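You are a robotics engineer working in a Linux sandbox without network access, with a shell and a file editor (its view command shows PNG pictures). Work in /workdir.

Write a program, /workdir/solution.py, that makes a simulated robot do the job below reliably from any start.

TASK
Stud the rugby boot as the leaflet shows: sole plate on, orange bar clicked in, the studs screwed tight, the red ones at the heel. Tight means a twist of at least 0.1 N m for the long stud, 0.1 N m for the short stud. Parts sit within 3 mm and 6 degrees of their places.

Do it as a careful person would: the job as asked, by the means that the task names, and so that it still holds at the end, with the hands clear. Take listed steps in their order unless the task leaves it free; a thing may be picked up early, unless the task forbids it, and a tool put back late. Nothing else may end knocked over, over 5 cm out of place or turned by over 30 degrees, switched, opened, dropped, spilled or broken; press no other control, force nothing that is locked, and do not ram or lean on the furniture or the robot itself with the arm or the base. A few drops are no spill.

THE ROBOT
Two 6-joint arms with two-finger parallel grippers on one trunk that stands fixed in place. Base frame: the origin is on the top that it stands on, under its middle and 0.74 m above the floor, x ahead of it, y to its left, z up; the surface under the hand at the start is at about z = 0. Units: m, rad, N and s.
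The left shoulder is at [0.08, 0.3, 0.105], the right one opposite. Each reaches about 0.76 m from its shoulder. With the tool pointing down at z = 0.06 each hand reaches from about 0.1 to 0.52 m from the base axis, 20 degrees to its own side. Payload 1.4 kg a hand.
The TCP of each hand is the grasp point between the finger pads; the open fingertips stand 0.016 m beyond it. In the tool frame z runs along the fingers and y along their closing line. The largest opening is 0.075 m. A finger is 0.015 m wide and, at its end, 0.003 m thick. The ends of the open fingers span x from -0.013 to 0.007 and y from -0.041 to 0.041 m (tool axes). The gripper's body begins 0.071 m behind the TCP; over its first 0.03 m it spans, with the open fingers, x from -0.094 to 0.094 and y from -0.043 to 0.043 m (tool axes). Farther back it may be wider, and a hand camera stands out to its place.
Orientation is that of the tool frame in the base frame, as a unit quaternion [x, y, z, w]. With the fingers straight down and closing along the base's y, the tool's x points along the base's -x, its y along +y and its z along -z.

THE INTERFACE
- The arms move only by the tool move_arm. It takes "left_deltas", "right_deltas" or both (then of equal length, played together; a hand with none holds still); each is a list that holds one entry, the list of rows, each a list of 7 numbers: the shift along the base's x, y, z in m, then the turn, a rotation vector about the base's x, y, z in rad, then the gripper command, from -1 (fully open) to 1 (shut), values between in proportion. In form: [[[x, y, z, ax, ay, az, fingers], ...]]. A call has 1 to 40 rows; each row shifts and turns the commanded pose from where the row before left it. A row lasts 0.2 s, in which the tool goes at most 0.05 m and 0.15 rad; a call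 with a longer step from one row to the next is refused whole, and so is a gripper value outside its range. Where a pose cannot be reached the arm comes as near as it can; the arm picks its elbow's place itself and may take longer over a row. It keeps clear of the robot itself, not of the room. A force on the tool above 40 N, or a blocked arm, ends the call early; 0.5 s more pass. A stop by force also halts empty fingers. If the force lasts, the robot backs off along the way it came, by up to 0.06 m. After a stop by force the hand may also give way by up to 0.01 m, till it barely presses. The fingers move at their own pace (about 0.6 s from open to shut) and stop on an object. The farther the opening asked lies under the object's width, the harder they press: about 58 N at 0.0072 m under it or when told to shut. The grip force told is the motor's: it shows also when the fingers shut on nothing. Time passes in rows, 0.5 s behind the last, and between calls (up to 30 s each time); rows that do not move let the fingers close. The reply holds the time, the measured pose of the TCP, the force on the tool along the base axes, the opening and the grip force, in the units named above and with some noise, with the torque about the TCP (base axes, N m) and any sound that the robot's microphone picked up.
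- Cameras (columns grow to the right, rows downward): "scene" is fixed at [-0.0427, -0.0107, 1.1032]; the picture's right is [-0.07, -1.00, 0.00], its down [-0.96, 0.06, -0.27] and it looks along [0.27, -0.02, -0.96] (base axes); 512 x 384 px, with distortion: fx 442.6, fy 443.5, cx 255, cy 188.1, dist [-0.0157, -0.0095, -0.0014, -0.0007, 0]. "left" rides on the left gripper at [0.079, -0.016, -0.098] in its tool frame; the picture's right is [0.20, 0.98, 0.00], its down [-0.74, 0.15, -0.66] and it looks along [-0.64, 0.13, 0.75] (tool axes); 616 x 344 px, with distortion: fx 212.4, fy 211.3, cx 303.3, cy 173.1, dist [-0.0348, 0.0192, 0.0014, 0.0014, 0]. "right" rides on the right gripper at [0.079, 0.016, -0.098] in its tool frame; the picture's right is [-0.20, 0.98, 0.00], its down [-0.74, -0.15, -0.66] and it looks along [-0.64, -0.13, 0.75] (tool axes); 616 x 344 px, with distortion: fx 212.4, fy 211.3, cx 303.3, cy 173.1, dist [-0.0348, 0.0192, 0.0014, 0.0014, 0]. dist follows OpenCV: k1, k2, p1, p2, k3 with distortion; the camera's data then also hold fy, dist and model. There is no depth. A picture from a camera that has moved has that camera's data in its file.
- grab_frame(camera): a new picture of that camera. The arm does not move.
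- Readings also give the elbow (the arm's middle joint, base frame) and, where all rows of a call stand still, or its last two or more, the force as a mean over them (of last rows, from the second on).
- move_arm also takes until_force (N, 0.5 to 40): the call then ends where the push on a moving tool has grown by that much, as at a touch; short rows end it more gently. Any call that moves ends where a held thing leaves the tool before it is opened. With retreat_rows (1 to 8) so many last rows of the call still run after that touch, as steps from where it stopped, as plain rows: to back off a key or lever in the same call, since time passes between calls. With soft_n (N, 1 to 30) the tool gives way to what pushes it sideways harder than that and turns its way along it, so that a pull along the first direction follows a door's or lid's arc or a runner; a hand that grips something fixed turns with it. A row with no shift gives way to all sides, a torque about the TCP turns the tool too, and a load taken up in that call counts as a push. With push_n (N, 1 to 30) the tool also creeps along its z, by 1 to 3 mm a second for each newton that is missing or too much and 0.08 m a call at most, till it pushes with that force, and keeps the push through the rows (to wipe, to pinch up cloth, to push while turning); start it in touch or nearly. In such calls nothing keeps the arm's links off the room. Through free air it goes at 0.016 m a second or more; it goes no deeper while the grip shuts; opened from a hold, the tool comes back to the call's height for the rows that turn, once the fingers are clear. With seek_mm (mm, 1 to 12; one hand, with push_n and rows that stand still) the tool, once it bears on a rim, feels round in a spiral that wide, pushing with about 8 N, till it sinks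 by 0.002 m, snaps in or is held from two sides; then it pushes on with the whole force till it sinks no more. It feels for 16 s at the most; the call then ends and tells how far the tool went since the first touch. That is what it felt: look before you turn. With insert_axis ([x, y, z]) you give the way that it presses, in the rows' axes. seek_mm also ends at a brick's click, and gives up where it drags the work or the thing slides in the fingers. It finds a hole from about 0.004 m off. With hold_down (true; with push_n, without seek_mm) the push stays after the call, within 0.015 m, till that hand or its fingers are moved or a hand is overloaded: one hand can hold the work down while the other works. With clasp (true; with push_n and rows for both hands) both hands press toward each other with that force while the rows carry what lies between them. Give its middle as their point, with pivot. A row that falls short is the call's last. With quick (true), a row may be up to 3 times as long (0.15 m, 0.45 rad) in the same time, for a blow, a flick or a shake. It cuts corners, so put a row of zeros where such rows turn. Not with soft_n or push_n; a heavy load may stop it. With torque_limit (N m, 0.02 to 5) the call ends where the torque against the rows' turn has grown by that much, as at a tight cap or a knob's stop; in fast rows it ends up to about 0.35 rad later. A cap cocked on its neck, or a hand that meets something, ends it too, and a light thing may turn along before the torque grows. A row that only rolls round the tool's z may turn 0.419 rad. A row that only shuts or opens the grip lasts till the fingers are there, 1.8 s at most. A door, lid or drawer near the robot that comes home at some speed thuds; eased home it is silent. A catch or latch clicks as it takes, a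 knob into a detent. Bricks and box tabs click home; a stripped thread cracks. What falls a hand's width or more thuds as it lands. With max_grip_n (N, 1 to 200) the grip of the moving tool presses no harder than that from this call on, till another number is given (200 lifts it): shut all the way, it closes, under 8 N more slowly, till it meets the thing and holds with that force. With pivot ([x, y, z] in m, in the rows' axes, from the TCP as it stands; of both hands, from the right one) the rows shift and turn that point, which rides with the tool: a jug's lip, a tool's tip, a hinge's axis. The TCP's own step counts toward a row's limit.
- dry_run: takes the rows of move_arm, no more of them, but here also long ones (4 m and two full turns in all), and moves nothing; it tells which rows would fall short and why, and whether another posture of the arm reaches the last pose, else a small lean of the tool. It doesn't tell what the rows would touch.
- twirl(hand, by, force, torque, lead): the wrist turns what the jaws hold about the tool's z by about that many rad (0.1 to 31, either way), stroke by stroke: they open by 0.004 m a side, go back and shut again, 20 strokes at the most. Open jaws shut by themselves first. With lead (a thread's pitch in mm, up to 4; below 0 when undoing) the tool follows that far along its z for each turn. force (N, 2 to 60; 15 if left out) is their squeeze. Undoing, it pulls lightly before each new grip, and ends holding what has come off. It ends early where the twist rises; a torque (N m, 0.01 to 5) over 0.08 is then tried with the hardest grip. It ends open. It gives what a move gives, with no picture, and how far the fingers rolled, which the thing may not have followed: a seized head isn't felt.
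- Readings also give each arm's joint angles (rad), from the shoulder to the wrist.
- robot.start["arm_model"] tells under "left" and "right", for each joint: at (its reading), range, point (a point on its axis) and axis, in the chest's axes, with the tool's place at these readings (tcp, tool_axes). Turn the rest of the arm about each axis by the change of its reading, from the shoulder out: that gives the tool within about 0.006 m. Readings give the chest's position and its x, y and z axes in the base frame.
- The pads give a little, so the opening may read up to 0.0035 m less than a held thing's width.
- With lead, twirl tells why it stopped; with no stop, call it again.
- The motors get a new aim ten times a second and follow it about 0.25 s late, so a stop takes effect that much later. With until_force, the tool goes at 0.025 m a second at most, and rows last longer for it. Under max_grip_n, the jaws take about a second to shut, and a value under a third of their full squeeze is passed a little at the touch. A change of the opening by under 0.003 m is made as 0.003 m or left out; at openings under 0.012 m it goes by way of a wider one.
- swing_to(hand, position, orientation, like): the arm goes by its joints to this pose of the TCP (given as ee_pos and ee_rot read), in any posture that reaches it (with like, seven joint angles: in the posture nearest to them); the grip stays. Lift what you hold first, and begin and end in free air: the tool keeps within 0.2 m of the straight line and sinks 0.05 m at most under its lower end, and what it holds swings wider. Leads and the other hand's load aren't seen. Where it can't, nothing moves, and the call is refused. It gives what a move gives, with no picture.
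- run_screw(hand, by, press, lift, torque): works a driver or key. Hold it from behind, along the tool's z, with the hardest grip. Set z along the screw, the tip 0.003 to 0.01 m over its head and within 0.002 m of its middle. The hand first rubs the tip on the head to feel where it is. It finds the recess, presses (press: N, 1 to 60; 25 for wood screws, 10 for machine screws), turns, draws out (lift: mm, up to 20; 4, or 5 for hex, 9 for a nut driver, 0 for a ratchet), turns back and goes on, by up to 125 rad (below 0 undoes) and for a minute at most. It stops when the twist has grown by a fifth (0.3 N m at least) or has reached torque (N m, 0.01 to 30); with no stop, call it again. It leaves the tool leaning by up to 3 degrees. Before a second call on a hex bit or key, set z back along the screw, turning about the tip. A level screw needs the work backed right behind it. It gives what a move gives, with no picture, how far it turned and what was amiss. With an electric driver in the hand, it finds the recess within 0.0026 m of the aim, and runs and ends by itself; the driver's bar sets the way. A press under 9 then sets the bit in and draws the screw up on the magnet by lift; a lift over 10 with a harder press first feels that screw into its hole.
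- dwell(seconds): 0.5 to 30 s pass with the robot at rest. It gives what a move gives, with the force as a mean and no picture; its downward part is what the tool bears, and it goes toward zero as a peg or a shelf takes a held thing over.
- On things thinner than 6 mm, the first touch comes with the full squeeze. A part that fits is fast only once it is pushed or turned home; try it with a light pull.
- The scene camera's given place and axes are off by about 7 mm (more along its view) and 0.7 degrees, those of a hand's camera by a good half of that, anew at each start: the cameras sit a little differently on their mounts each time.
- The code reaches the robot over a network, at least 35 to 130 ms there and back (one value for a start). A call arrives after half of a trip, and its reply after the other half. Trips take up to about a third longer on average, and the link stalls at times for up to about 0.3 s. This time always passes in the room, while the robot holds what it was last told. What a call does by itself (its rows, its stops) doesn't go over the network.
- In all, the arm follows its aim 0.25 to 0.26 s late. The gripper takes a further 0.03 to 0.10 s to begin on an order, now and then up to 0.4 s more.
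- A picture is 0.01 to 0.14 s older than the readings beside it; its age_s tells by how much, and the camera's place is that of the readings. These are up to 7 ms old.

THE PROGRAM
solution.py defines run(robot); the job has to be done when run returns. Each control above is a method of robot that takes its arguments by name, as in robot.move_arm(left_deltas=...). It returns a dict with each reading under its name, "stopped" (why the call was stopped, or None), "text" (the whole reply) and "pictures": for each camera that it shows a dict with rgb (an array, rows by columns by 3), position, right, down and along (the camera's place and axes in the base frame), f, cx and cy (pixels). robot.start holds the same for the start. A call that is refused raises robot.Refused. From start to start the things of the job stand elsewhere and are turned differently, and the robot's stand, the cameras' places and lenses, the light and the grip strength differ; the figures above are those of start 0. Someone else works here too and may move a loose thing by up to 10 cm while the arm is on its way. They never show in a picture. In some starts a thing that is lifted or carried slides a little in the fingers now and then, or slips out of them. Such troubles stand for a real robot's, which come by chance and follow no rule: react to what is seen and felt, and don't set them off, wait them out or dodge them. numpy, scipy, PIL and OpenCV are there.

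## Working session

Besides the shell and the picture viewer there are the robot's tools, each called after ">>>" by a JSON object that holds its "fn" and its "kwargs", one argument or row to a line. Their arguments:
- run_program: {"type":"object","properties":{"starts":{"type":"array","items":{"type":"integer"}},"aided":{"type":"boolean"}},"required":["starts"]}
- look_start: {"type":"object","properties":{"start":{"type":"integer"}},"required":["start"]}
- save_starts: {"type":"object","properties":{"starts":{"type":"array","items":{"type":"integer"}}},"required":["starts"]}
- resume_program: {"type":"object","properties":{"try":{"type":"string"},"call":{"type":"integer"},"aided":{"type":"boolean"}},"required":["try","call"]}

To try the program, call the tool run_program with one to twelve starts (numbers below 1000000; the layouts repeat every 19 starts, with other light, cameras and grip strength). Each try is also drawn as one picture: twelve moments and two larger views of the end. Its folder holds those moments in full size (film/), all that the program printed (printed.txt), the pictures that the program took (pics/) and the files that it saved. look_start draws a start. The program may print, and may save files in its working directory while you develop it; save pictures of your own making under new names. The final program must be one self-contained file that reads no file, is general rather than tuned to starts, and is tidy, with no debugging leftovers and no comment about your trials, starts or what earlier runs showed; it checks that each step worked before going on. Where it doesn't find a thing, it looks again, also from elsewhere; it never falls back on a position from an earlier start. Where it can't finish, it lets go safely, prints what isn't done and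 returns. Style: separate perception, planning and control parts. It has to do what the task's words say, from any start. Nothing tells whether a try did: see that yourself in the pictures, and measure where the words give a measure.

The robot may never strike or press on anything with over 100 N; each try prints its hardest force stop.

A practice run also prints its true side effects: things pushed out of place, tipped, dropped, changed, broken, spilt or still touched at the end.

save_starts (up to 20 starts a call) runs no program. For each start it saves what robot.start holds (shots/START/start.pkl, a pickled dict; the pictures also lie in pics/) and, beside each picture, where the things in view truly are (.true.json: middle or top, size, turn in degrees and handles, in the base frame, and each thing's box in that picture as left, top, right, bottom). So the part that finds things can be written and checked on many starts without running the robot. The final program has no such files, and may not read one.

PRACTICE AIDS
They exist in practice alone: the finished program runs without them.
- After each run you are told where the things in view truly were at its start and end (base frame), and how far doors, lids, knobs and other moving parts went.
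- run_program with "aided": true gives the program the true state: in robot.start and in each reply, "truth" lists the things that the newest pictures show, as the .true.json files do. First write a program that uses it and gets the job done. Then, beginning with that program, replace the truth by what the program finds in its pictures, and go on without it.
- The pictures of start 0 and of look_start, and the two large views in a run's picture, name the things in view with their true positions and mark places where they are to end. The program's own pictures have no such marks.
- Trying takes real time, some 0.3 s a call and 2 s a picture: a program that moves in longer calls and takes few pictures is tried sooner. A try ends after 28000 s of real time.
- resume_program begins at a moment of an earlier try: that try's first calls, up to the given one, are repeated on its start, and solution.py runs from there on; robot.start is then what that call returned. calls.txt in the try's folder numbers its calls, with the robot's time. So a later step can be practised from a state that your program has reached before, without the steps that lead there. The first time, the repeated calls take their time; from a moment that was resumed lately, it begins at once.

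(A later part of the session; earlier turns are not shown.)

```bash
cd /workdir; cat dev/p7_scene.py
```

```text
# ======================================================================================
# Perception: the scene
# ======================================================================================

WIDE = np.array([0.02] * 3 + [0.08] * 3)
NARROW = np.array([0.004] * 3 + [0.02] * 3)
MAST = Box(pose(), (-0.1, -0.045, 0), (0.04, 0.045, 1.2))
FEET = [Box(flat_pose(0, 0, yaw), (-0.051, -0.021, 0), (0.051, 0.021, 0.045)) for yaw in np.arange(4) * np.pi / 4]
FEET += [Box(pose((0.06, y, 0)), (-x, -0.108, 0), (x, 0.108, z)) for y in (-0.3, 0.3) for x, z in ((0.046, 0.02), (0.037, 0.053))]


def box_corners(box):
    return apply(box.T, box.half * [(x, y, z) for x in (-1, 1) for y in (-1, 1) for z in (-1, 1)])


class Scene:
    """What is known of the room, from the hands' pictures."""

    def __init__(self, robot, arms):
        self.robot, self.arms, self.overhead = robot, arms, FixedCamera(robot.start["pictures"]["scene"])
        self.map = Map([arm.calibration for arm in arms] + [self.overhead])
        self.things, self.in_sight = {}, set()
        self.spots, self.hints = ({kind: [] for kind in PIECES} for _ in range(2))
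        self.fixtures = {"robot": [MAST, *FEET], "rest": [], "board": [], "fittings": []}

    def frame(self, name):
        return self.things[name].T

    def covered(self):
        """Whether the plate lies on the boot."""
        return "plate" in self.things and self.frame("plate")[2, 3] > 0.1

    def furniture(self):
        """Boxes round the large things, by name."""
        boxes = dict(self.fixtures)
        for name, thing in self.things.items():
            boxes[name] = [Box(thing.T, low, high) for low, high in BULK.get(name, ())]
        return boxes

    def look(self, arm=None):
        """A picture of an arm's camera, or of the scene camera, with the robot in it marked as unseen."""
        if arm is None:
            view = View(self.robot.grab_frame(camera="scene")["pictures"]["scene"], self.overhead)
        else:
            view = arm.look()
            if view.opening > FULL_OPENING - 0.001:
                self.see_fingers(view)
            view = view.past_hand()
        for other in self.arms:
            if other is not arm:
                shape = other.shape()
                view.hide_balls(shape.balls(other.q[None])[0], shape.radii + 0.01)
        return view

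    def see_fingers(self, view):
        edges, M = finger_edges(FULL_OPENING), inv(view.calibration.lens())
        known = sum(s.thing is None and s.calibration is view.calibration for s in self.map.sightings)
        shifts = [(0, 0)] if known > 1 else [(x, y) for x in (-0.004, 0, 0.004) for y in (-0.004, 0, 0.004)]
        fits = [track(view, edges, shifted(M, (x, y, 0)), [0.005] * 3 + [0.012] * 3, (7, 4, 2, 1.5)) for x, y in shifts]
        fit = max(fits, key=lambda fit: fit.matched)
        if fit.share > 0.7 and known < 5:
            self.map.add(view, fit)
            self.map.adjust(1)

    def unobstructed(self, view, name):
        """The view without what hides a thing, or the table."""
        hiding = {"leaflet": ("boot",), "table": ("boot", "leaflet", "plate", *self.fixtures)}.get(name, ("boot", "leaflet"))
        if name == "boot" or (name == "plate" and self.covered()):
            hiding = ("fittings",)
        boxes, to_camera = self.furniture(), inv(view.camera)
        return view.without([apply(to_camera, box_corners(box)) for key in hiding for box in boxes.get(key, ())])

    def follow(self, view, name, spread=NARROW):
        """Fit a known thing near its place; a good fit goes into the map. None if too little of it is in sight."""
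        M, enough = inv(view.camera) @ self.frame(name), KINDS[name].enough
        fit = track(self.unobstructed(view, name), KINDS[name].model, M, spread)
        if fit.share < 0.6 or fit.matched < enough:
            return False if fit.share < 0.45 and fit.seen > enough else None
        self.map.add(view, fit, self.things[name])
        return True

    def refresh(self, view, empty=True):
        """Take in a picture. It calibrates the arm, and shows where loose things are now."""
        self.in_sight = set()
        for name in ("plate", "holder") if self.covered() else ("boot", "plate", "holder"):
            seen = self.follow(view, name) if name in self.things else None
            if seen or (seen is False and empty and name != "boot" and self.discover([view], name, moved=True)):
                self.in_sight.add(name)
        self.map.adjust()

    def loosen(self, name):
        """From now on a thing that may have been touched counts as a new one."""
        if name in self.things:
            old = self.things[name]
            self.things[name] = Thing(name, old.T, KINDS[name].spread, old.rough)

    def discover(self, views, name, moved=False):
        """Search whole pictures for a thing. It counts as a new one unless it is about where it was."""
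        kind, seen = KINDS[name], [self.unobstructed(view, name) for view in views]
        best, most = None, 1.3 * kind.enough
        for guess in search(seen, kind, 3):
            fits = [(view, track(view, kind.model, inv(view.camera) @ guess, WIDE, (8, 5, 3, 2, 1.5))) for view in seen]
            fits = [(view, fit) for view, fit in fits if fit.share > 0.7 and fit.matched > 0.5 * kind.enough
                    and kind.stands(view.camera @ fit.M)]
            if sum(fit.matched for _, fit in fits) > most:
                best, most = fits, sum(fit.matched for _, fit in fits)
        if best is None:
            return False
        view, fit = max(best, key=lambda pair: pair[1].matched)
        T, known = view.camera @ fit.M, self.things.get(name)
        if known is None or norm(known.T[:3, 3] - T[:3, 3]) > (0.004 if moved else 0.08):
            place = T @ inv(kind.rest)
            rest = flat_pose(*place[:2, 3], heading(place[:, 0])) @ kind.rest
            self.things[name] = Thing(name, rest, kind.spread, kind.rough)
            if moved and name == "plate":
                self.place_plate(T)
        for view, fit in best:
            if self.frame(name)[:3, 0] @ T[:3, 0] < 0:
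                fit = track(view, kind.model, fit.M @ pose(rotation=rot(np.pi * Z)), NARROW)
            self.map.add(view, fit, self.things[name])
        return True

    def take_in(self, views):
        """Find the large things in the first pictures of the room."""
        missed = []
        for view in views:
            for name in ("boot", "plate", "holder"):
                if (name in self.things and self.follow(view, name)) or self.discover([view], name):
                    self.map.adjust()
                else:
                    missed.append((view, name))
        for name in KINDS:
            if name not in self.things and self.discover(views, name):
                self.map.adjust()
        for view, name in missed:
            if name in self.things:
                self.follow(view, name)
        self.map.adjust()
        if "plate" in self.things:
            self.fixtures["rest"] = [Box(self.frame("plate"), *ends) for ends in PLATE_REST]
        if "boot" in self.things:
            self.fixtures["board"] = [Box(self.frame("boot"), *BACKBOARD)]
            self.chart(views)

    def take_in_again(self, views):
        """Find the loose things afresh."""
        for name in ("plate", "holder"):
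            if not (name in self.things and any([self.follow(view, name) for view in views])):
                self.discover(views, name, moved=True)
        self.map.adjust()
        self.chart(views)

    def ground(self, points):
        """The height of the table, or of the holder, under points."""
        if "holder" not in self.things:
            return 0 * points[..., 2]
        return HOLDER_TOP * (abs(apply(inv(self.frame("holder")), points)[..., :2]) < HOLDER_HALF).all(-1)

    def on_bench(self, points, margin=0.0):
        return (abs(apply(inv(self.frame("boot")), points)[..., :2]) < BENCH_HALF - margin).all(-1)

    def spots_in(self, views, area=WORK_AREA):
        points = plan_grid(area)
        points[..., 2] = self.ground(points) + 0.012
        return find_spots([self.unobstructed(view, "table") for view in views], points)

    def chart(self, views):
        """Note from an overview where small parts clearly are, and where they might be."""
        sighted = {sighting.calibration for sighting in self.map.sightings}
        for kind, spots in self.spots_in([view for view in views if view.calibration in sighted]).items():
            spots = [(point, clear) for point, clear in spots if self.on_bench(point) and point[0] > 0]
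            self.spots[kind] = [point for point, clear in spots if clear > 0.2]
            self.hints[kind] = [point for point, clear in spots if clear <= 0.2][:4]

    def places(self, kind):
        """Points where things of a kind are thought to be, the first to be taken first."""
        if kind == "plate":
            return [self.frame(kind)[:3, 3]] if kind in self.things else []
        return list(self.spots[kind])

    def forget(self, kind, point):
        """A thing is not in this place, or no longer."""
        if kind == "plate":
            self.things.pop(kind, None)
        else:
            self.spots[kind] = [spot for spot in self.spots[kind] if norm((spot - point)[:2]) > PIECES[kind].radius + 0.004]
            self.loosen("holder")

    def remember(self, kind, point, first=True):
        """A small part is in this place; it is to be taken first, or last."""
        if kind in PIECES:
            self.forget(kind, point)
            self.spots[kind].insert(0 if first else len(self.spots[kind]), point)

    def inspect(self, view, kind, point, earlier=None):
        """The thing of this kind near a point, or None. An earlier sight of it helps to tell how it lies,
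        and how far off it is when the camera is low."""
        if kind == "plate":
            T = self.frame(kind)
            return Part(kind, T, apply(T, GRIP_POINTS[kind] * (1, 1, 0))[2] - PLATE_THICKNESS) if kind in self.in_sight else None
        piece = PIECES[kind]
        if earlier is None:
            near = [spot for spot, _ in self.spots_in([view], point[:2, None] + (-0.12, 0.12))[kind] if norm((spot - point)[:2]) < 0.02]
            point = near[0] if near else point
        ground = float(self.ground(point))
        rests = [(piece.lying(tilt, roll), doubt) for tilt, roll, doubt in piece.attitudes]
        rests += [] if kind == "bar" else [(pose(), 0 if ground else 99)]
        part = locate(view, kind, point, ground, rests, 0.35 * piece.radius + 0.004, earlier.evidence if earlier else 0)
        if earlier is None:
            return part if part.score > piece.enough else None
        sight = part.middle - view.camera[:3, 3]
        ahead, trust = direction(heading(sight)), 1 / (1 + (0.5 * norm(sight[:2]) / sight[2]) ** 2)
        part.T = shifted(part.T, (1 - trust) * ((earlier.middle - part.middle) @ ahead) * ahead)
        return part if part.score > 0.65 * piece.enough else None

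    def plate_in_hand(self, view, held):
        """The plate's pose in the tool frame, from the one it had when gripped; None if it isn't seen."""
        to_lens, pivot = inv(view.calibration.lens()), apply(held, GRIP_POINTS["plate"])
        guesses = [turned(held @ pose(x * X), pitch * Y, pivot) for x in (0, -0.008, 0.008) for pitch in np.arange(-5, 6) * 0.06]
        fits = [track(view, KINDS["plate"].model, to_lens @ guess, (0.004, 0.002, 0.003, 0.03, 0.06, 0.05), (8, 5, 3, 2, 1.5))
                for guess in guesses]
        fit = max(fits, key=lambda fit: fit.matched)
        self.score = fit.share
        return inv(to_lens) @ fit.M if fit.share > 0.55 else None

    def part_in_hand(self, views, kind, held):
        """A small part's pose in the tool frame. It keeps its place in these pictures, and what lies behind it does not."""
        piece, views, to_lens = PIECES[kind], [view.bare() for view in views], inv(views[0].calibration.lens())
        view, middle = views[-1], apply(held, piece.middle)
        model = Placed(piece.model, flat_pose(0, 0, np.pi / 6 * (kind != "bar" and view.opening > ON_CORNERS)))
        pitches, slides = np.arange(-12, 13) * 0.04, np.repeat(np.arange(-20, 21) * 0.7, 3)
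        poses = [to_lens @ turned(held, pitch * Y, middle) for pitch in pitches]
        shifts = np.c_[0.2 * np.sign(to_lens[0, 0]) * slides + np.resize([-1, 0, 1], len(slides)), -slides]
        scores = scan(views, model, poses, shifts) - piece.enough * (0.6 * abs(pitches)[:, None] + 0.015 * abs(slides))
        k, j = np.unravel_index(scores.argmax(), scores.shape)
        centre = apply(to_lens, middle)
        ray = view.rays(view.project(centre) + shifts[j])[0]
        guess = shifted(poses[k], ray * norm(centre) / norm(ray) - centre)
        fit = track(view, model, guess, (0.0005, 0.0005, 0.0005, 0.01, 0.03, 0.02), (1.5, 1.5))
        self.score = scores[k, j]
        return inv(to_lens) @ fit.M if scores[k, j] > 0.35 * piece.enough else held

    def place_plate(self, T):
        self.things["plate"] = Thing("plate", T, (0.01, 0.01, 0.005, 0.05, 0.05, 0.1))

    def fitted(self, kind, T):
        corners = PIECES[kind].model.corners
        self.fixtures["fittings"].append(Box(T, corners.min(0).clip((-1, -1, 0)), corners.max(0)))
```

```bash
cd /workdir; cat dev/p4_parts.py dev/p4b_spots.py; cat tmp/ed.py; cat tmp/u5.py; cat tmp/u3.py; cat tmp/n.py; cat tmp/st.py; ls dev
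```

```text
# ======================================================================================
# Perception: what the things look like
# ======================================================================================

WHITE, WARM = (0, 0, 1), (1, 0, -1)
# Plate and boot share a frame: x toward the toe, z = 0 at the top of the seated plate and of the inserts.
PLATE_OUTLINE = MM * np.array([
    (-143.7, 5.3), (-143.8, -5.4), (-137, -20.4), (-129.6, -26.7), (-120, -31.5), (-102.4, -34.4),
    (-86.7, -33.9), (-74.8, -31.4), (-46.1, -23), (-35, -22.8), (-21.4, -27.2), (7.6, -42.5), (26.2, -49),
    (39.8, -51.7), (65.4, -52.9), (77.1, -52.4), (92.6, -49.1), (110.6, -44), (125.1, -36.8), (134.5, -27.5),
    (140.2, -15.7), (140.2, -4.2), (133.9, 8.5), (125.4, 17.7), (116.1, 24.7), (101.5, 32.5), (79.8, 40.9),
    (66.3, 43.7), (42.2, 46.2), (29.3, 45.3), (15.6, 41.9), (6.5, 38.3), (-20.6, 23.9), (-34.2, 20.4),
    (-46.7, 21.6), (-72.6, 30.8), (-85, 33.8), (-97.8, 34.8), (-112.3, 33.2), (-121, 31.1), (-129.4, 26.9),
    (-136.8, 20.7)])
INSOLE_OUTLINE = MM * np.array([
    (-126.9, 0), (-123, -8.5), (-115.2, -13.2), (-96.1, -16.4), (-38.8, -17.8), (-9.6, -22.7), (20.6, -29.4),
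    (43.2, -33.3), (72.2, -34.1), (93.4, -30), (110.8, -23.9), (119.5, -17.5), (123.6, -10.2), (120.3, -3.6),
    (114.6, 2.8), (105.3, 9.7), (76.6, 22.4), (59.9, 25.6), (35.6, 27.9), (13.2, 24.1), (-8.2, 19), (-27.2, 16.4),
    (-45.8, 15.9), (-64, 16.6), (-92.5, 17), (-114.8, 13.6), (-123, 8.8)])
INSOLE_DEPTH = 0.0045
HOLES = MM * np.array([(-106.9, 21.5, 0), (-106.9, -21.5, 0), (35.3, 27.4, 0), (35.3, -32.6, 0),
                       (94.8, 18.2, 0), (94.8, -31.8, 0)])
SLOT, SLOT_HALF = MM * np.array([-38.7, -1.1, 0]), MM * np.array([30.4, 7.3])
PLATE_THICKNESS = 0.005
HOLDER_HALF = MM * np.array([79.7, 54.7])
HOLDER_TOP = 0.015
HOLDER_HOLES = MM * np.array([(x, y, 0) for x in (-52, 0, 52) for y in (-27, 27)])
LEAFLET_SIZE = (0.42, 0.297)
LEAFLET_LEAN = np.radians(27)


def rectangle(low, high):
    return np.array([low, (high[0], low[1]), high, (low[0], high[1])], float)


@dataclass
class Kind:
    """A kind of flat thing: its edges, its pose over its place on the table and how surely it has that pose,
    the grid on which it is searched, and how many edge points make a sighting."""
    model: Slab
    rest: np.ndarray
    spread: tuple
    cell: float
    enough: int
    rough: float = 1

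    def stands(self, T):
        place = T @ inv(self.rest)
        return abs(place[2, 3]) < 0.04 and place[2, 2] > 0.98


KINDS = {
    "boot": Kind(Slab(line_edges(INSOLE_OUTLINE, 0.006, WARM, True).moved(pose(-INSOLE_DEPTH * Z)), 0,
                      hole_edges(HOLES, 0.0026, WARM, 8)),
                 pose((0, 0, 0.143)), (1, 1, 0.002, 0.002, 0.002, 3), 0.006, 45),
    "leaflet": Kind(Slab(line_edges(rectangle((-LEAFLET_SIZE[0] / 2, 0), (LEAFLET_SIZE[0] / 2, LEAFLET_SIZE[1])),
                                    0.015, WHITE, True), 0, None),
                    pose((0, 0, 0), rot((np.pi / 2 - LEAFLET_LEAN) * X)), (1, 1, 1, 0.03, 3, 3), 0.015, 35, 20),
    "plate": Kind(Slab(line_edges(PLATE_OUTLINE, 0.007, WHITE, True), PLATE_THICKNESS,
                       hole_edges(HOLES, 0.0059, WHITE)
                       + line_edges(rectangle(SLOT[:2] - SLOT_HALF, SLOT[:2] + SLOT_HALF)[::-1], 0.006, WHITE, True)),
                  pose((0, 0, 0.017)), (1, 1, 0.0005, 0.004, 0.003, 3), 0.006, 55),
    "holder": Kind(Slab(line_edges(rectangle(-HOLDER_HALF, HOLDER_HALF), 0.008, WARM, True), 0,
                        hole_edges(HOLDER_HOLES, 0.003, WARM, 6)),
                   pose((0, 0, HOLDER_TOP)), (1, 1, 0.0005, 0.002, 0.002, 3), 0.007, 40, 2),
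}
# Boxes round the things, in their own frames.
BULK = {
    "boot": [((-0.146, -0.046, -0.143), (-0.02, 0.04, -0.007)), ((-0.02, -0.055, -0.143), (0.11, 0.048, -0.007)),
             ((0.11, -0.046, -0.05), (0.142, 0.03, -0.007)), ((-0.139, -0.048, -0.143), (0.139, 0.048, -0.128))],
    "leaflet": [((-0.212, 0, -0.004), (0.212, 0.3, 0.002)), ((-0.212, 0, -0.1), (0.212, 0.25, 0))],
    "plate": [((-0.144, -0.035, -0.005), (-0.01, 0.035, 0)), ((-0.01, -0.053, -0.005), (0.14, 0.047, 0))],
    "holder": [((*-HOLDER_HALF, -HOLDER_TOP), (*HOLDER_HALF, 0))],
}
PLATE_REST = [((-0.093, -0.046, -0.017), (-0.072, 0.046, -0.005)), ((0.07, -0.046, -0.017), (0.091, 0.046, -0.005)),
              ((-0.08, -0.012, -0.017), (0.08, 0.012, -0.012))]
# The bench round the boot's stand, and the board at its back.
BENCH_HALF = np.array([0.62, 0.41])
BACKBOARD = ((-0.66, 0.43, -0.143), (0.66, 0.5, -0.02))
FINGER_LINES = MM * np.array([[(2.6, 0, 15.8), (-7.3, 0, 11.8), (-40.2, 0, -31.4)],
                              [(9.2, 16.7, -41.5), (8.1, 6.6, -14.3), (7.05, 2.4, 14.0)]])


def finger_edges(opening):
    lines = FINGER_LINES + (0, opening / 2, 0)
    edges = [line_edges(line, 0.003, (1, 0, -0.7)) for line in (*lines[:, ::-1], *(lines * (1, -1, 1)))]
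    return sum(edges[1:], edges[0])

# A stud's frame has its origin on the seat, z toward the tip of the cone and x through a corner of the hex.
HEX_FLATS, HEX_HEIGHT, SHANK, PITCH = 0.017, 0.008, 0.007, 0.0008
ON_CORNERS = 0.0172          # the fingers' opening reads more than this on a stud's corners, less on its flats
STUD_LENGTH = {"long": 0.0208, "short": 0.0169}
BAR_CORNERS = MM * np.array([(s * x, y, z) for s in (-1, 1) for y in (-7, 7) for x, z in ((30, 0), (30, 7), (18, 14))])


def ring(radius, z, count):
    return np.array([radius * direction(angle) + z * Z for angle in np.arange(count) * 2 * np.pi / count])


def stud_solid(length):
    corner = HEX_FLATS / np.sqrt(3)
    pieces = [(corner, 0, corner, HEX_HEIGHT, 6), (0.0076, HEX_HEIGHT - MM, 0.0061, length, 20),
              (0.0023, MM, 0.0023, -SHANK, 10)]
    return Solid([np.vstack([ring(r0, z0, n), ring(r1, z1, n)]) for r0, z0, r1, z1, n in pieces], 0.0015)


@dataclass
class Piece:
    """A kind of small part: its shape, its middle and size, the edge length (mm) that makes a sighting, and
    the ways it can lie: tilt about y, roll about z, and how much (mm of edge) speaks against that way."""
    model: Solid
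    middle: np.ndarray
    radius: float
    enough: float
    attitudes: tuple

    def lying(self, tilt, roll):
        """Its pose when it lies so with its middle over the origin."""
        R = rot(np.radians(tilt) * Y) @ rot(np.radians(roll) * Z)
        return pose((*-(R @ self.middle)[:2], -(self.model.corners @ R[2]).min()), R)


PIECES = {
    "long": Piece(stud_solid(STUD_LENGTH["long"]), 0.009 * Z, 0.014, 20,
                  ((100, 30, 0), (106, 0, 0.5), (180, 0, 6), (49, 30, 6))),
    "short": Piece(stud_solid(STUD_LENGTH["short"]), 0.007 * Z, 0.013, 16,
                   ((90, 30, 0), (105, 30, 1.5), (112, 0, 1.5), (180, 0, 6), (49, 30, 6))),
    "bar": Piece(Solid([BAR_CORNERS], 0.003), 0.007 * Z, 0.031, 45, ((0, 0, 0), (90, 90, 8), (180, 0, 12))),
}


@dataclass
class Part:
    """A thing to pick up: its pose, the height of what it rests on, and its scores for each way of lying."""
    kind: str
    T: np.ndarray
    ground: float
    score: float = 0.0
    evidence: np.ndarray = 0.0

    @property
    def middle(self):
        return apply(self.T, PIECES[self.kind].middle if self.kind in PIECES else (0, 0, 0))

    @property
    def tilt(self):
        return np.arccos(np.clip(self.T[2, 2], -1, 1))

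    @property
    def on_end(self):
        return abs(self.T[2, 2]) > 0.95

    @property
    def upset(self):
        """Whether it lies so that no grip can seat it."""
        return self.T[2, 2] < (-0.95 if self.kind in STUD_LENGTH else 0.5)


def pixel_shifts(view, point, reach):
    """A grid of shifts in the picture that covers so many metres round a point."""
    count = reach * view.focal[0] / norm(point - view.camera[:3, 3])
    steps = np.arange(-np.ceil(count), count + 1, max(1, count // 10))
    return np.stack(np.meshgrid(steps, steps), axis=-1).reshape(-1, 2)


def locate(view, kind, point, ground, rests, reach, evidence=0.0):
    """The part near a point, in the likeliest of these rest poses; `evidence` is from an earlier look."""
    piece, to_camera, eye = PIECES[kind], inv(view.camera), view.camera[:3, 3]
    shifts, yaws = pixel_shifts(view, point, reach), np.radians(np.arange(0, 360, 6))
    poses = [to_camera @ flat_pose(*point[:2], yaw, ground) for yaw in yaws]
    scores = np.array([scan([view], Placed(piece.model, rest), poses, shifts) - doubt for rest, doubt in rests])
    evidence = evidence + scores.max(2)
    i, k = np.unravel_index(evidence.argmax(), evidence.shape)
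    rest = rests[i][0]
    middle = np.r_[point[:2], ground + apply(rest, piece.middle)[2]]
    ray = view.camera[:3, :3] @ view.rays(view.pixels(middle) + shifts[scores[i, k].argmax()])[0]
    place = flat_pose(*(eye + ray * (middle[2] - eye[2]) / ray[2])[:2], yaws[k], ground)
    fit = track(view, Placed(piece.model, rest), to_camera @ place, (0.002, 0.002, 0.0003, 0.01, 0.01, 0.08), (2, 1.5, 1.5))
    return Part(kind, view.camera @ fit.M @ rest, ground, scores[i, k].max(), evidence)


def ramp(value, low, high):
    return np.clip((value - low) / (high - low), 0, 1)


def tints(rgb, seen):
    """How red, how grey and how orange each cell of a plan view is against the table round it."""
    r, g, b = np.moveaxis(np.log(rgb + 6), -1, 0)
    shades = np.dstack([r - g, g - b, g / 2])
    shades -= np.median(shades[seen], axis=0)
    coded = np.clip(128 + 150 * shades * seen[..., None], 0, 255).astype(np.uint8)
    ruddy, yellow, bright = np.moveaxis(shades - (cv2.medianBlur(coded, 25) - 128.0) / 150, -1, 0)
    strong, orange = ramp(ruddy, 0.25, 0.5), ramp(yellow - 0.15 * ruddy, 0, 0.12)
    return np.dstack([strong * (1 - orange), 0.6 * ramp(-ruddy - yellow, 0.04, 0.25) * ramp(bright, -0.2, 0), strong * orange])


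def plan_grid(area, cell=0.0025):
    return np.stack(np.meshgrid(*(np.arange(low, high, cell) for low, high in area), [0.0], indexing="ij"), axis=-1)[:, :, 0]


def find_spots(views, points):
    """For each kind of small part, the points of a plan grid where its colour shows and how clearly, the clearest first."""
    colours, sight = np.zeros(points.shape), np.zeros(points.shape[:2])
    for view in views:
        pixels, way = view.pixels(points), view.camera[:3, 3] - points
        sharpness = np.minimum((view.focal[0] * 0.0025 * way[..., 2] / norm(way) ** 2) ** 2, 4)
        seen = view.sees(pixels) & (sharpness > 0.2)
        if seen.sum() > 500:
            colours += (seen * sharpness)[..., None] * tints(view.sample(view.rgb, pixels), seen)
            sight += seen * sharpness
    red, grey, orange = np.moveaxis(colours / (sight[..., None] + 0.3), -1, 0)
    spots = {}
    for kind, colour, rivals, size in (("long", red, orange, 2), ("short", grey, 0.15 * (sight < 0.13), 2), ("bar", orange, 0, 4)):
        near = cv2.GaussianBlur(colour, (0, 0), size)
        clear = near - 2 * cv2.GaussianBlur(colour + rivals, (0, 0), 4 * size)
        peaks = np.argwhere((near == cv2.dilate(near, np.ones((4 * size + 1,) * 2))) & (clear > 0.07))
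        spots[kind] = sorted(((points[i, j], clear[i, j]) for i, j in peaks), key=lambda spot: -spot[1])
    return spots
def sub(f,a,b):
    s=open('/workdir/dev/'+f+'.py').read(); assert s.count(a)==1,(f,a[:80],s.count(a)); open('/workdir/dev/'+f+'.py','w').write(s.replace(a,b))
def cut(f,a,b,new):
    """replace from marker a up to (not including) marker b; b=None means end of file"""
    s=open('/workdir/dev/'+f+'.py').read(); assert s.count(a)==1,(f,a[:80],s.count(a)); i=s.index(a); j=len(s) if b is None else s.index(b,i+1)
    open('/workdir/dev/'+f+'.py','w').write(s[:i]+new+s[j:])
exec(open('/workdir/tmp/u1.py').read().split("if __name__")[0])
for n in (0,3,7):
  for job,P,seat in steps(n):
    if P.kind=='plate': continue
    for att in ([(90,90),(180,0)] if P.kind=='bar' else [(180,0)]):
      line=''
      for yaw in (0,1,2,4) if P.kind=='bar' else (0,):
        Q=Part(P.kind,flat_pose(*P.middle[:2],yaw,P.ground)@PIECES[P.kind].lying(*att),P.ground); m=job.planner.move(Q,seat)
        line+=' | None' if m is None else f" | {m.arm.hand[0]} {m.merit:.2f} {lean(m.take):.0f}>{lean(m.leave):.0f} tilt {np.degrees(np.arccos((m.leave@inv(m.take)@Q.T)[2,2])):.0f}"
      print(n,P.kind,att,line)
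exec(open('/workdir/tmp/u1.py').read().split("if __name__")[0])
def state(run,clock):
    L=load(run); job=Job(FakeRobot(L[0][1])); arms={a.hand:a for a in job.arms}; sc=job.scene; first=None
    for k,e in L[1:]:
        if e['clock']>clock+0.5: break
        if k=='view' and e['hand']: arms[e['hand']].calibration.values=e['values']
        if k=='play': a=arms[e['hand']]; a.q,a.opening=e['q'],e['opening']
        if k=='note':
            first=first or e
            for n,T in e['things'].items(): sc.things[n]=Thing(n,T,[1e-4]*6)
    sc.fixtures['rest']=[Box(first['things']['plate'],*e) for e in PLATE_REST]; sc.fixtures['board']=[Box(sc.frame('boot'),*BACKBOARD)]
    return job
def names(job): return [k for k,v in job.scene.furniture().items() if k!='plate' for b in v]+['balls']
if __name__=='__main__':
  job=state('039_start21',91); pl=job.planner; P=Part('plate',job.scene.frame('plate'),0.012); N=names(job)
  print('leaflet',job.scene.frame('leaflet'))
  tools,ops,awk=takes(P,False)
  for arm in job.arms:
    obs=pl.obstacles(arm,P,True); res=[]
    for T,op in zip(tools,ops):
        q=arm.motors(np.array([T,shifted(T,0.04*Z)])); sl=arm.chain.slack(q).min()
        if sl<-0.1: continue
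        sh=arm.shape(op,()); g=sh.gaps(q,obs); r=g/sh.margins; i,k=np.unravel_index(r.argmin(),r.shape); b=sh.balls(q)[i,k]; d=[o.distance(b[None])[0] for o in obs]
        print(arm.hand,T[:3,3],'yaw %.0f lean %.0f op %.0f slack %.2f gap %.1f ball %d/%d'%(np.degrees(yaw_of(T)),lean(T),op*1000,sl,g[i,k]*1000,k,len(sh.tool)),N[np.argmin(d)],q[0].round(2))
# usage: n.py run [tagfilter...]   compact view of notes
import pickle,sys,numpy as np
from scipy.spatial.transform import Rotation
NAME={'long':'long stud','short':'short stud','bar':'torsion bar','plate':'sole plate'}
def lean(T): return np.degrees(np.arctan2(-T[2,0],-T[2,2]))
def f(x):
    if x is None or isinstance(x,(str,bool,int,np.bool_)): return str(x)
    if isinstance(x,dict):
        if 'hand' in x: return f"{x['hand'][0].upper()} m{x['merit']:.2f} {lean(x['take']):.0f}>{lean(x['leave']):.0f}{'' if x['final'] else ' ST '+str((x['leave'][:2,3]*1000).round().astype(int).tolist())}"
        T=x['T']; a=T[:,0] if x['kind'] in('bar','plate') else T[:,2]
        return f"{x['kind']}{(x['middle']*1000).round().astype(int).tolist()} y{np.degrees(np.arctan2(a[1],a[0])):.0f} t{np.degrees(np.arccos(min(T[2,2],1))):.0f} s{x['score']:.0f}"
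    x=np.asarray(x,float)
    if x.shape==(4,4): return f"T{(x[:3,3]*1000).round(1).tolist()}{np.degrees(Rotation.from_matrix(x[:3,:3]).as_euler('yxz')).round(1).tolist()}"
    return str((x*1000).round(1).tolist()).replace(' ','')
for run in sys.argv[1].split(','):
    L=pickle.load(open(f'/workdir/runs/{run}/log.pkl','rb')); kind=None; print('==',run); P=None
    for k,e in L:
        if k!='note': continue
        for x in e['a']:
            if isinstance(x,dict) and 'kind' in x: kind=x['kind']
            if isinstance(x,dict) and 'hand' in x: hand=x['hand']
        if len(sys.argv)>2 and not any(e['tag'].startswith(t) for t in sys.argv[2:]): continue
        if e['tag']=='stroke' and e['a'][0]%35 and not e['a'][4]: continue
        if e['tag']=='tap': e['a']=e['a'][1:3]
        a=e['a']; P=e['tools'][hand][:3,3] if kind else None
        if e['tag']=='plan': P=a[0]['middle']
        if e['tag']=='in hand' and a[2] is not None: D=np.linalg.inv(a[1])@a[2]; a=[a[0],D]+a[4:]
        ts=[t for t in e['truth'] if kind and t['name']==NAME[kind]]; s=''
        if ts: t=min(ts,key=lambda t:np.linalg.norm(np.array(t['centre'])-P)); s=f" || {[round(c*1000) for c in t['centre']]} y{t['yaw']:.0f} t{t['tilt']}"
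        print(f"{e['clock']:.0f} {e['tag']}:",*map(f,a),s)
import pickle,sys,glob,numpy as np
for f in sorted(glob.glob(f'/workdir/runs/{sys.argv[1]}*/log.pkl')):
    L=pickle.load(open(f,'rb')); out=[]; taps=0; cur=''; last=None; fmax=0
    for i,(k,e) in enumerate(L):
        if k=='play':
            fmax=max(fmax,np.linalg.norm(e['force'])); last=e
        if k!='note': continue
        t=e['tag']; a=e['a']
        if t=='tap': taps+=1
        if t=='pulled': cur+=f"p{a[0]*1000:.1f}"
        if t=='started': cur=f't{taps}'+cur+' '; taps=0
        if t=='stroke': n=a[0]
        if t=='tight':
            cur+=f"[{n}{'' if a[0] else '!'} {a[1]:.2f} {last['torque'][2]:.2f}]"
            if a[0] and a[1]<0.12: out.append(cur); cur=''
    print(f.split('/')[-2][4:],'F%.0f'%fmax,' | '.join(out),cur)
cal0.py
dbg.py
e1.py
e2.py
e3.py
e3run.py
kin.py
lib0.py
p0_geom.py
p1_plan.py
p2_calib.py
p3_vision.py
p4_parts.py
p4b_spots.py
p5_map.py
p6_arm.py
p7_scene.py
p8_job.py
p9_grips.py
x1.py
x10.py
x11.py
x12.py
x2.py
x3.py
x4.py
x5.py
x6.py
x7.py
x8.py
x9.py
x_arm.py
y1.py
y2.py
y3.py
y4.py
y5.py
z1.py
z2.py
```

```bash
cd /workdir; ./mk; tail -5 solution.py; grep -n "^work\|def work" solution.py; cp solution.py tmp/sol_041.py; df -h . | tail -1; du -sh runs
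```

```text
    global SPY
    SPY=robot=Spy(robot); LOG.append(('start',{**robot.start,'pictures':{k:{**p,'rgb':None} for k,p in robot.start['pictures'].items()}}))
    try: work(robot)
    except Exception: t=traceback.format_exc().split('\n'); print(t[-2],'|',[l.split(', in ')[-1]+':'+l.split(',')[1][6:] for l in t if l.startswith('  File')][2:])
    finally: pickle.dump(LOG,open('log.pkl','wb'))
2274:work=run
/dev/vda        252G  4.3G   77G   6% /
2.3G	runs
```

>>> {"fn": "run_program", "kwargs": {
  "starts": [60,63,66,68,70,71,72,59,64,67,69,74],
  "aided": true
}}

```text
start 60: the program ran to its end; ended at 2328 s after 793 calls; force stops 0; side effects: none; picture: runs/041_start60/film.png
truly, at the start (base frame, m): sole plate middle [0.325, 0.363, 0.015], turned -4.0 degrees; torsion bar middle [0.275, 0.244, 0.007], turned 114.0 degrees; long stud middle [0.41, -0.227, 0.022], turned -98.0 degrees; long stud middle [0.223, -0.198, 0.009], turned 78.0 degrees; short stud middle [0.117, 0.033, 0.009], turned -153.0 degrees; short stud middle [0.224, -0.136, 0.009], turned -124.0 degrees; short stud middle [0.402, -0.279, 0.02], turned -98.0 degrees; short stud middle [0.394, -0.33, 0.02], turned -98.0 degrees; stud holder middle [0.375, -0.275, 0.008], turned -98.0 degrees; sole plate rest middle [0.325, 0.366, 0.006], turned -4.0 degrees; leaflet middle [0.674, 0.044, 0.133], turned -93.0 degrees
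truly, at the end (base frame, m): sole plate middle [0.367, 0.05, 0.14], turned -90.0 degrees; torsion bar middle [0.369, 0.087, 0.145], turned 91.0 degrees; long stud middle [0.392, 0.155, 0.15], turned 166.0 degrees; short stud middle [0.397, 0.013, 0.148], turned -175.0 degrees; short stud middle [0.388, -0.047, 0.148], turned -161.0 degrees; short stud middle [0.337, 0.013, 0.148], turned 34.0 degrees; short stud middle [0.338, -0.047, 0.148], turned -17.0 degrees; sole plate rest middle [0.325, 0.366, 0.006], turned -4.0 degrees; stud holder middle [0.375, -0.275, 0.008], turned -98.0 degrees
The boot is studded.

start 63: the program ran to its end; ended at 2554 s after 886 calls; force stops 0; side effects: none; picture: runs/041_start63/film.png
truly, at the start (base frame, m): sole plate middle [0.347, 0.271, 0.015], turned 0.0 degrees; torsion bar middle [0.291, 0.182, 0.007], turned -26.0 degrees; long stud middle [0.347, -0.228, 0.022], turned -90.0 degrees; long stud middle [0.146, -0.289, 0.009], turned -117.0 degrees; short stud middle [0.248, -0.106, 0.009], turned -77.0 degrees; short stud middle [0.439, -0.242, 0.009], turned 122.0 degrees; short stud middle [0.473, -0.424, 0.009], turned -108.0 degrees; sole plate rest middle [0.347, 0.274, 0.006], turned 0.0 degrees; stud holder middle [0.32, -0.28, 0.008], turned -90.0 degrees; leaflet middle [0.717, -0.013, 0.133], turned -84.0 degrees
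truly, at the end (base frame, m): sole plate middle [0.367, 0.0, 0.14], turned -90.0 degrees; torsion bar middle [0.369, 0.037, 0.145], turned -90.0 degrees; long stud middle [0.392, 0.105, 0.15], turned -36.0 degrees; long stud middle [0.349, 0.105, 0.15], turned -143.0 degrees; short stud middle [0.337, -0.037, 0.148], turned -158.0 degrees; short stud middle [0.338, -0.097, 0.148], turned -163.0 degrees; short stud middle [0.397, -0.037, 0.148], turned -157.0 degrees; short stud middle [0.388, -0.097, 0.148], turned -171.0 degrees; stud holder middle [0.319, -0.282, 0.008], turned -90.0 degrees; sole plate rest middle [0.347, 0.274, 0.006], turned 0.0 degrees
The boot is studded.

start 66: the program ran to its end; ended at 2440 s after 970 calls; force stops 0; side effects: none; picture: runs/041_start66/film.png
truly, at the start (base frame, m): sole plate middle [0.291, 0.404, 0.015], turned -7.0 degrees; torsion bar middle [0.319, 0.226, 0.007], turned 96.0 degrees; long stud middle [0.541, -0.187, 0.009], turned -54.0 degrees; long stud middle [0.205, -0.254, 0.009], turned 99.0 degrees; short stud middle [0.227, -0.069, 0.009], turned -124.0 degrees; short stud middle [0.293, -0.23, 0.02], turned -90.0 degrees; short stud middle [0.347, -0.23, 0.02], turned -90.0 degrees; short stud middle [0.452, -0.301, 0.009], turned 2.0 degrees; stud holder middle [0.32, -0.23, 0.008], turned -90.0 degrees; sole plate rest middle [0.291, 0.407, 0.006], turned -7.0 degrees; leaflet middle [0.728, 0.129, 0.133], turned -92.0 degrees
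truly, at the end (base frame, m): sole plate middle [0.366, 0.05, 0.14], turned -90.0 degrees; torsion bar middle [0.369, 0.087, 0.145], turned 91.0 degrees; long stud middle [0.391, 0.155, 0.15], turned -156.0 degrees; long stud middle [0.348, 0.155, 0.15], turned -169.0 degrees; short stud middle [0.397, 0.013, 0.148], turned 146.0 degrees; short stud middle [0.338, -0.047, 0.148], turned -119.0 degrees; short stud middle [0.388, -0.047, 0.148], turned -120.0 degrees; short stud middle [0.337, 0.013, 0.148], turned -117.0 degrees; sole plate rest middle [0.29, 0.407, 0.006], turned -6.0 degrees; stud holder middle [0.32, -0.23, 0.008], turned -90.0 degrees
The boot is studded.

start 68: the program ran to its end; ended at 3474 s after 1587 calls; force stops 0; side effects: none; picture: runs/041_start68/film.png
truly, at the start (base frame, m): sole plate middle [0.256, 0.443, 0.015], turned -21.0 degrees; torsion bar middle [0.294, 0.235, 0.007], turned -121.0 degrees; long stud middle [0.42, -0.092, 0.009], turned 114.0 degrees; long stud middle [0.364, -0.164, 0.009], turned 84.0 degrees; short stud middle [0.233, -0.088, 0.02], turned -124.0 degrees; short stud middle [0.204, -0.131, 0.02], turned -124.0 degrees; short stud middle [0.537, -0.064, 0.009], turned -59.0 degrees; short stud middle [0.473, -0.236, 0.009], turned 115.0 degrees; sole plate rest middle [0.257, 0.446, 0.006], turned -21.0 degrees; stud holder middle [0.226, -0.146, 0.008], turned -124.0 degrees; leaflet middle [0.708, -0.008, 0.133], turned -82.0 degrees
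truly, at the end (base frame, m): sole plate middle [0.367, 0.1, 0.14], turned -90.0 degrees; torsion bar middle [0.369, 0.137, 0.145], turned -89.0 degrees; long stud middle [0.392, 0.205, 0.15], turned 139.0 degrees; long stud middle [0.348, 0.205, 0.15], turned -127.0 degrees; short stud middle [0.397, 0.063, 0.148], turned -175.0 degrees; short stud middle [0.338, 0.003, 0.148], turned -29.0 degrees; short stud middle [0.388, 0.003, 0.148], turned -79.0 degrees; short stud middle [0.337, 0.063, 0.148], turned -137.0 degrees; sole plate rest middle [0.257, 0.446, 0.006], turned -21.0 degrees
The boot is studded.

start 70: the program ran to its end; ended at 2363 s after 822 calls; force stops 0; side effects: none; picture: runs/041_start70/film.png
truly, at the start (base frame, m): sole plate middle [0.471, 0.344, 0.015], turned 13.0 degrees; torsion bar middle [0.429, 0.222, 0.007], turned 162.0 degrees; long stud middle [0.421, -0.171, 0.009], turned 179.0 degrees; long stud middle [0.21, -0.265, 0.009], turned 72.0 degrees; short stud middle [0.248, -0.104, 0.009], turned -170.0 degrees; short stud middle [0.409, -0.274, 0.009], turned 143.0 degrees; short stud middle [0.413, -0.381, 0.009], turned -174.0 degrees; stud holder middle [0.32, -0.28, 0.008], turned -90.0 degrees; sole plate rest middle [0.471, 0.347, 0.006], turned 13.0 degrees; leaflet middle [0.602, -0.118, 0.133], turned -77.0 degrees
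truly, at the end (base frame, m): sole plate middle [0.366, 0.0, 0.14], turned -90.0 degrees; torsion bar middle [0.369, 0.037, 0.145], turned 91.0 degrees; long stud middle [0.391, 0.105, 0.15], turned -171.0 degrees; long stud middle [0.348, 0.105, 0.15], turned -119.0 degrees; short stud middle [0.337, -0.037, 0.148], turned -155.0 degrees; short stud middle [0.388, -0.097, 0.148], turned -143.0 degrees; short stud middle [0.338, -0.097, 0.148], turned -152.0 degrees; short stud middle [0.397, -0.037, 0.148], turned -157.0 degrees; stud holder middle [0.32, -0.28, 0.008], turned -90.0 degrees; sole plate rest middle [0.471, 0.347, 0.006], turned 13.0 degrees
The boot is studded.

start 71: the program ran to its end; ended at 2522 s after 866 calls; force stops 1, the hardest at 40 N; side effects: none; picture: runs/041_start71/film.png
truly, at the start (base frame, m): sole plate middle [0.408, 0.268, 0.015], turned 23.0 degrees; torsion bar middle [0.15, 0.08, 0.007], turned -60.0 degrees; long stud middle [0.463, -0.284, 0.009], turned -174.0 degrees; long stud middle [0.289, -0.428, 0.022], turned -81.0 degrees; short stud middle [0.238, -0.238, 0.009], turned -180.0 degrees; short stud middle [0.281, -0.376, 0.02], turned -81.0 degrees; short stud middle [0.399, -0.355, 0.009], turned 7.0 degrees; short stud middle [0.506, -0.363, 0.009], turned -31.0 degrees; sole plate rest middle [0.407, 0.271, 0.006], turned 23.0 degrees; stud holder middle [0.307, -0.373, 0.008], turned -81.0 degrees; leaflet middle [0.666, -0.163, 0.133], turned -88.0 degrees
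truly, at the end (base frame, m): sole plate middle [0.366, -0.1, 0.14], turned -90.0 degrees; torsion bar middle [0.369, -0.063, 0.145], turned -90.0 degrees; long stud middle [0.391, 0.005, 0.15], turned -145.0 degrees; long stud middle [0.348, 0.005, 0.15], turned -92.0 degrees; short stud middle [0.397, -0.137, 0.148], turned -163.0 degrees; short stud middle [0.388, -0.197, 0.148], turned -143.0 degrees; short stud middle [0.338, -0.197, 0.148], turned -110.0 degrees; short stud middle [0.337, -0.137, 0.148], turned -173.0 degrees; stud holder middle [0.307, -0.372, 0.008], turned -81.0 degrees; sole plate rest middle [0.407, 0.271, 0.006], turned 23.0 degrees
The boot is studded.

start 72: the program ran to its end; ended at 2683 s after 1027 calls; force stops 0; side effects: none; picture: runs/041_start72/film.png
truly, at the start (base frame, m): sole plate middle [0.464, 0.459, 0.015], turned -4.0 degrees; torsion bar middle [0.221, 0.155, 0.007], turned 23.0 degrees; long stud middle [0.438, -0.046, 0.009], turned -55.0 degrees; long stud middle [0.186, -0.234, 0.009], turned -147.0 degrees; short stud middle [0.352, -0.077, 0.009], turned 123.0 degrees; short stud middle [0.3, -0.104, 0.009], turned 105.0 degrees; short stud middle [0.327, -0.212, 0.02], turned -74.0 degrees; short stud middle [0.341, -0.262, 0.02], turned -74.0 degrees; stud holder middle [0.301, -0.22, 0.008], turned -74.0 degrees; sole plate rest middle [0.464, 0.463, 0.006], turned -4.0 degrees; leaflet middle [0.718, 0.034, 0.133], turned -86.0 degrees
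truly, at the end (base frame, m): sole plate middle [0.367, 0.1, 0.14], turned -90.0 degrees; torsion bar middle [0.369, 0.137, 0.145], turned -90.0 degrees; long stud middle [0.391, 0.205, 0.15], turned -139.0 degrees; long stud middle [0.348, 0.205, 0.15], turned 180.0 degrees; short stud middle [0.338, 0.003, 0.148], turned 175.0 degrees; short stud middle [0.397, 0.063, 0.148], turned 139.0 degrees; short stud middle [0.337, 0.063, 0.148], turned 31.0 degrees; short stud middle [0.388, 0.003, 0.148], turned 26.0 degrees; stud holder middle [0.3, -0.221, 0.008], turned -75.0 degrees; sole plate rest middle [0.461, 0.47, 0.006], turned 0.0 degrees
The boot is studded.

start 59: the program ran to its end; ended at 525 s after 217 calls; force stops 1, the hardest at 40 N; side effects: none; picture: runs/041_start59/film.png
truly, at the start (base frame, m): sole plate middle [0.735, -0.157, 0.015], turned -112.0 degrees; torsion bar middle [0.491, 0.121, 0.007], turned -107.0 degrees; long stud middle [0.287, -0.16, 0.009], turned 162.0 degrees; long stud middle [0.071, 0.113, 0.009], turned 52.0 degrees; short stud middle [0.265, 0.177, 0.009], turned 69.0 degrees; short stud middle [0.197, 0.115, 0.02], turned -153.0 degrees; short stud middle [0.225, -0.153, 0.009], turned -15.0 degrees; leaflet middle [0.383, -0.396, 0.133], turned -179.0 degrees; stud holder middle [0.209, 0.091, 0.008], turned -153.0 degrees; sole plate rest middle [0.738, -0.158, 0.006], turned -112.0 degrees
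truly, at the end (base frame, m): sole plate middle [0.361, 0.143, 0.003], turned -71.0 degrees; torsion bar middle [0.491, 0.121, 0.007], turned -107.0 degrees; long stud middle [0.287, -0.16, 0.009], turned 162.0 degrees; long stud middle [0.071, 0.113, 0.009], turned 52.0 degrees; short stud middle [0.265, 0.177, 0.009], turned 69.0 degrees; short stud middle [0.197, 0.115, 0.02], turned -153.0 degrees; short stud middle [0.225, -0.153, 0.009], turned -15.0 degrees; leaflet middle [0.383, -0.396, 0.133], turned -179.0 degrees
Stopped: there is no way to grip the sole plate. Not done: put the sole plate on; click the orange bar in; screw a red stud tight in hole 1; screw a red stud tight in hole 2; screw a grey stud tight in hole 3; screw a grey stud tight in hole 4; screw a grey stud tight in hole 5; screw a grey stud tight in hole 6

start 64: the program ran to its end; ended at 2624 s after 947 calls; force stops 0; side effects: none; picture: runs/041_start64/film.png
truly, at the start (base frame, m): sole plate middle [0.512, 0.452, 0.015], turned -15.0 degrees; torsion bar middle [0.382, 0.372, 0.007], turned 158.0 degrees; long stud middle [0.226, 0.018, 0.022], turned -135.0 degrees; long stud middle [0.168, -0.101, 0.009], turned 126.0 degrees; short stud middle [0.221, 0.143, 0.009], turned 73.0 degrees; short stud middle [0.167, 0.106, 0.009], turned -176.0 degrees; short stud middle [0.259, -0.049, 0.009], turned -148.0 degrees; short stud middle [0.156, -0.221, 0.009], turned -43.0 degrees; sole plate rest middle [0.513, 0.456, 0.006], turned -15.0 degrees; leaflet middle [0.551, -0.039, 0.133], turned -138.0 degrees; stud holder middle [0.169, 0.0, 0.008], turned -135.0 degrees
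truly, at the end (base frame, m): sole plate middle [0.4, 0.165, 0.14], turned -135.0 degrees; torsion bar middle [0.428, 0.19, 0.145], turned -135.0 degrees; long stud middle [0.493, 0.222, 0.15], turned -141.0 degrees; long stud middle [0.462, 0.252, 0.15], turned 165.0 degrees; short stud middle [0.348, 0.082, 0.148], turned 174.0 degrees; short stud middle [0.312, 0.117, 0.148], turned -153.0 degrees; short stud middle [0.354, 0.16, 0.148], turned 166.0 degrees; short stud middle [0.396, 0.117, 0.148], turned -97.0 degrees; sole plate rest middle [0.513, 0.456, 0.006], turned -15.0 degrees
The boot is studded.

start 67: the program ran to its end; ended at 2975 s after 1156 calls; force stops 0; side effects: none; picture: runs/041_start67/film.png
truly, at the start (base frame, m): sole plate middle [0.418, 0.365, 0.015], turned 28.0 degrees; torsion bar middle [0.189, 0.168, 0.007], turned -121.0 degrees; long stud middle [0.252, -0.069, 0.009], turned 122.0 degrees; long stud middle [0.415, -0.436, 0.009], turned 85.0 degrees; short stud middle [0.2, -0.111, 0.009], turned -66.0 degrees; short stud middle [0.156, -0.198, 0.009], turned -120.0 degrees; short stud middle [0.347, -0.28, 0.02], turned -90.0 degrees; short stud middle [0.494, -0.345, 0.009], turned 71.0 degrees; sole plate rest middle [0.417, 0.368, 0.006], turned 28.0 degrees; stud holder middle [0.32, -0.28, 0.008], turned -90.0 degrees; leaflet middle [0.651, -0.037, 0.133], turned -78.0 degrees
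truly, at the end (base frame, m): sole plate middle [0.367, 0.0, 0.14], turned -90.0 degrees; torsion bar middle [0.369, 0.037, 0.145], turned -89.0 degrees; long stud middle [0.391, 0.105, 0.15], turned -118.0 degrees; long stud middle [0.348, 0.105, 0.15], turned 179.0 degrees; short stud middle [0.397, -0.037, 0.148], turned -167.0 degrees; short stud middle [0.388, -0.097, 0.148], turned -126.0 degrees; short stud middle [0.338, -0.097, 0.148], turned -147.0 degrees; short stud middle [0.337, -0.037, 0.148], turned -162.0 degrees; stud holder middle [0.319, -0.28, 0.008], turned -90.0 degrees; sole plate rest middle [0.417, 0.368, 0.006], turned 28.0 degrees
The boot is studded.

start 69: the program ran to its end; ended at 2700 s after 962 calls; force stops 0; side effects: none; picture: runs/041_start69/film.png
truly, at the start (base frame, m): sole plate middle [0.278, 0.281, 0.015], turned -20.0 degrees; torsion bar middle [0.291, 0.002, 0.007], turned 143.0 degrees; long stud middle [0.467, -0.267, 0.009], turned -88.0 degrees; long stud middle [0.306, -0.369, 0.009], turned 95.0 degrees; short stud middle [0.215, -0.154, 0.02], turned -73.0 degrees; short stud middle [0.363, -0.25, 0.009], turned 166.0 degrees; short stud middle [0.41, -0.28, 0.009], turned 134.0 degrees; short stud middle [0.465, -0.311, 0.009], turned 135.0 degrees; sole plate rest middle [0.279, 0.284, 0.006], turned -20.0 degrees; stud holder middle [0.256, -0.196, 0.008], turned -73.0 degrees; leaflet middle [0.656, -0.077, 0.133], turned -98.0 degrees
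truly, at the end (base frame, m): sole plate middle [0.367, 0.0, 0.14], turned -90.0 degrees; torsion bar middle [0.369, 0.037, 0.145], turned 89.0 degrees; long stud middle [0.391, 0.105, 0.15], turned 165.0 degrees; long stud middle [0.348, 0.105, 0.15], turned -144.0 degrees; short stud middle [0.338, -0.097, 0.148], turned -166.0 degrees; short stud middle [0.337, -0.037, 0.148], turned -154.0 degrees; short stud middle [0.397, -0.037, 0.148], turned -124.0 degrees; short stud middle [0.388, -0.097, 0.148], turned -131.0 degrees; sole plate rest middle [0.279, 0.285, 0.006], turned -20.0 degrees; stud holder middle [0.256, -0.196, 0.008], turned -72.0 degrees
The boot is studded.

start 74: the program ran to its end; ended at 699 s after 267 calls; force stops 0; side effects: none; picture: runs/041_start74/film.png
truly, at the start (base frame, m): sole plate middle [0.264, 0.414, 0.015], turned 14.0 degrees; torsion bar middle [0.076, 0.125, 0.007], turned -89.0 degrees; long stud middle [0.405, -0.099, 0.009], turned 89.0 degrees; long stud middle [0.13, -0.255, 0.009], turned -43.0 degrees; short stud middle [0.209, -0.097, 0.009], turned 50.0 degrees; short stud middle [0.309, -0.136, 0.009], turned -7.0 degrees; short stud middle [0.303, -0.272, 0.02], turned -90.0 degrees; short stud middle [0.303, -0.324, 0.02], turned -90.0 degrees; stud holder middle [0.275, -0.272, 0.008], turned -90.0 degrees; sole plate rest middle [0.263, 0.417, 0.006], turned 14.0 degrees; leaflet middle [0.604, 0.053, 0.133], turned -83.0 degrees
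truly, at the end (base frame, m): sole plate middle [0.317, 0.05, 0.14], turned -90.0 degrees; torsion bar middle [0.319, 0.087, 0.145], turned -90.0 degrees; long stud middle [0.342, 0.155, 0.15], turned -175.0 degrees; long stud middle [0.13, -0.255, 0.009], turned -43.0 degrees; short stud middle [0.209, -0.097, 0.009], turned 50.0 degrees; short stud middle [0.309, -0.136, 0.009], turned -7.0 degrees; short stud middle [0.303, -0.272, 0.02], turned -90.0 degrees; short stud middle [0.303, -0.324, 0.02], turned -90.0 degrees; sole plate rest middle [0.263, 0.417, 0.006], turned 14.0 degrees; stud holder middle [0.275, -0.272, 0.008], turned -90.0 degrees
Stopped: the arm does not reach there. Not done: screw a red stud tight in hole 2; screw a grey stud tight in hole 3; screw a grey stud tight in hole 4; screw a grey stud tight in hole 5; screw a grey stud tight in hole 6
```

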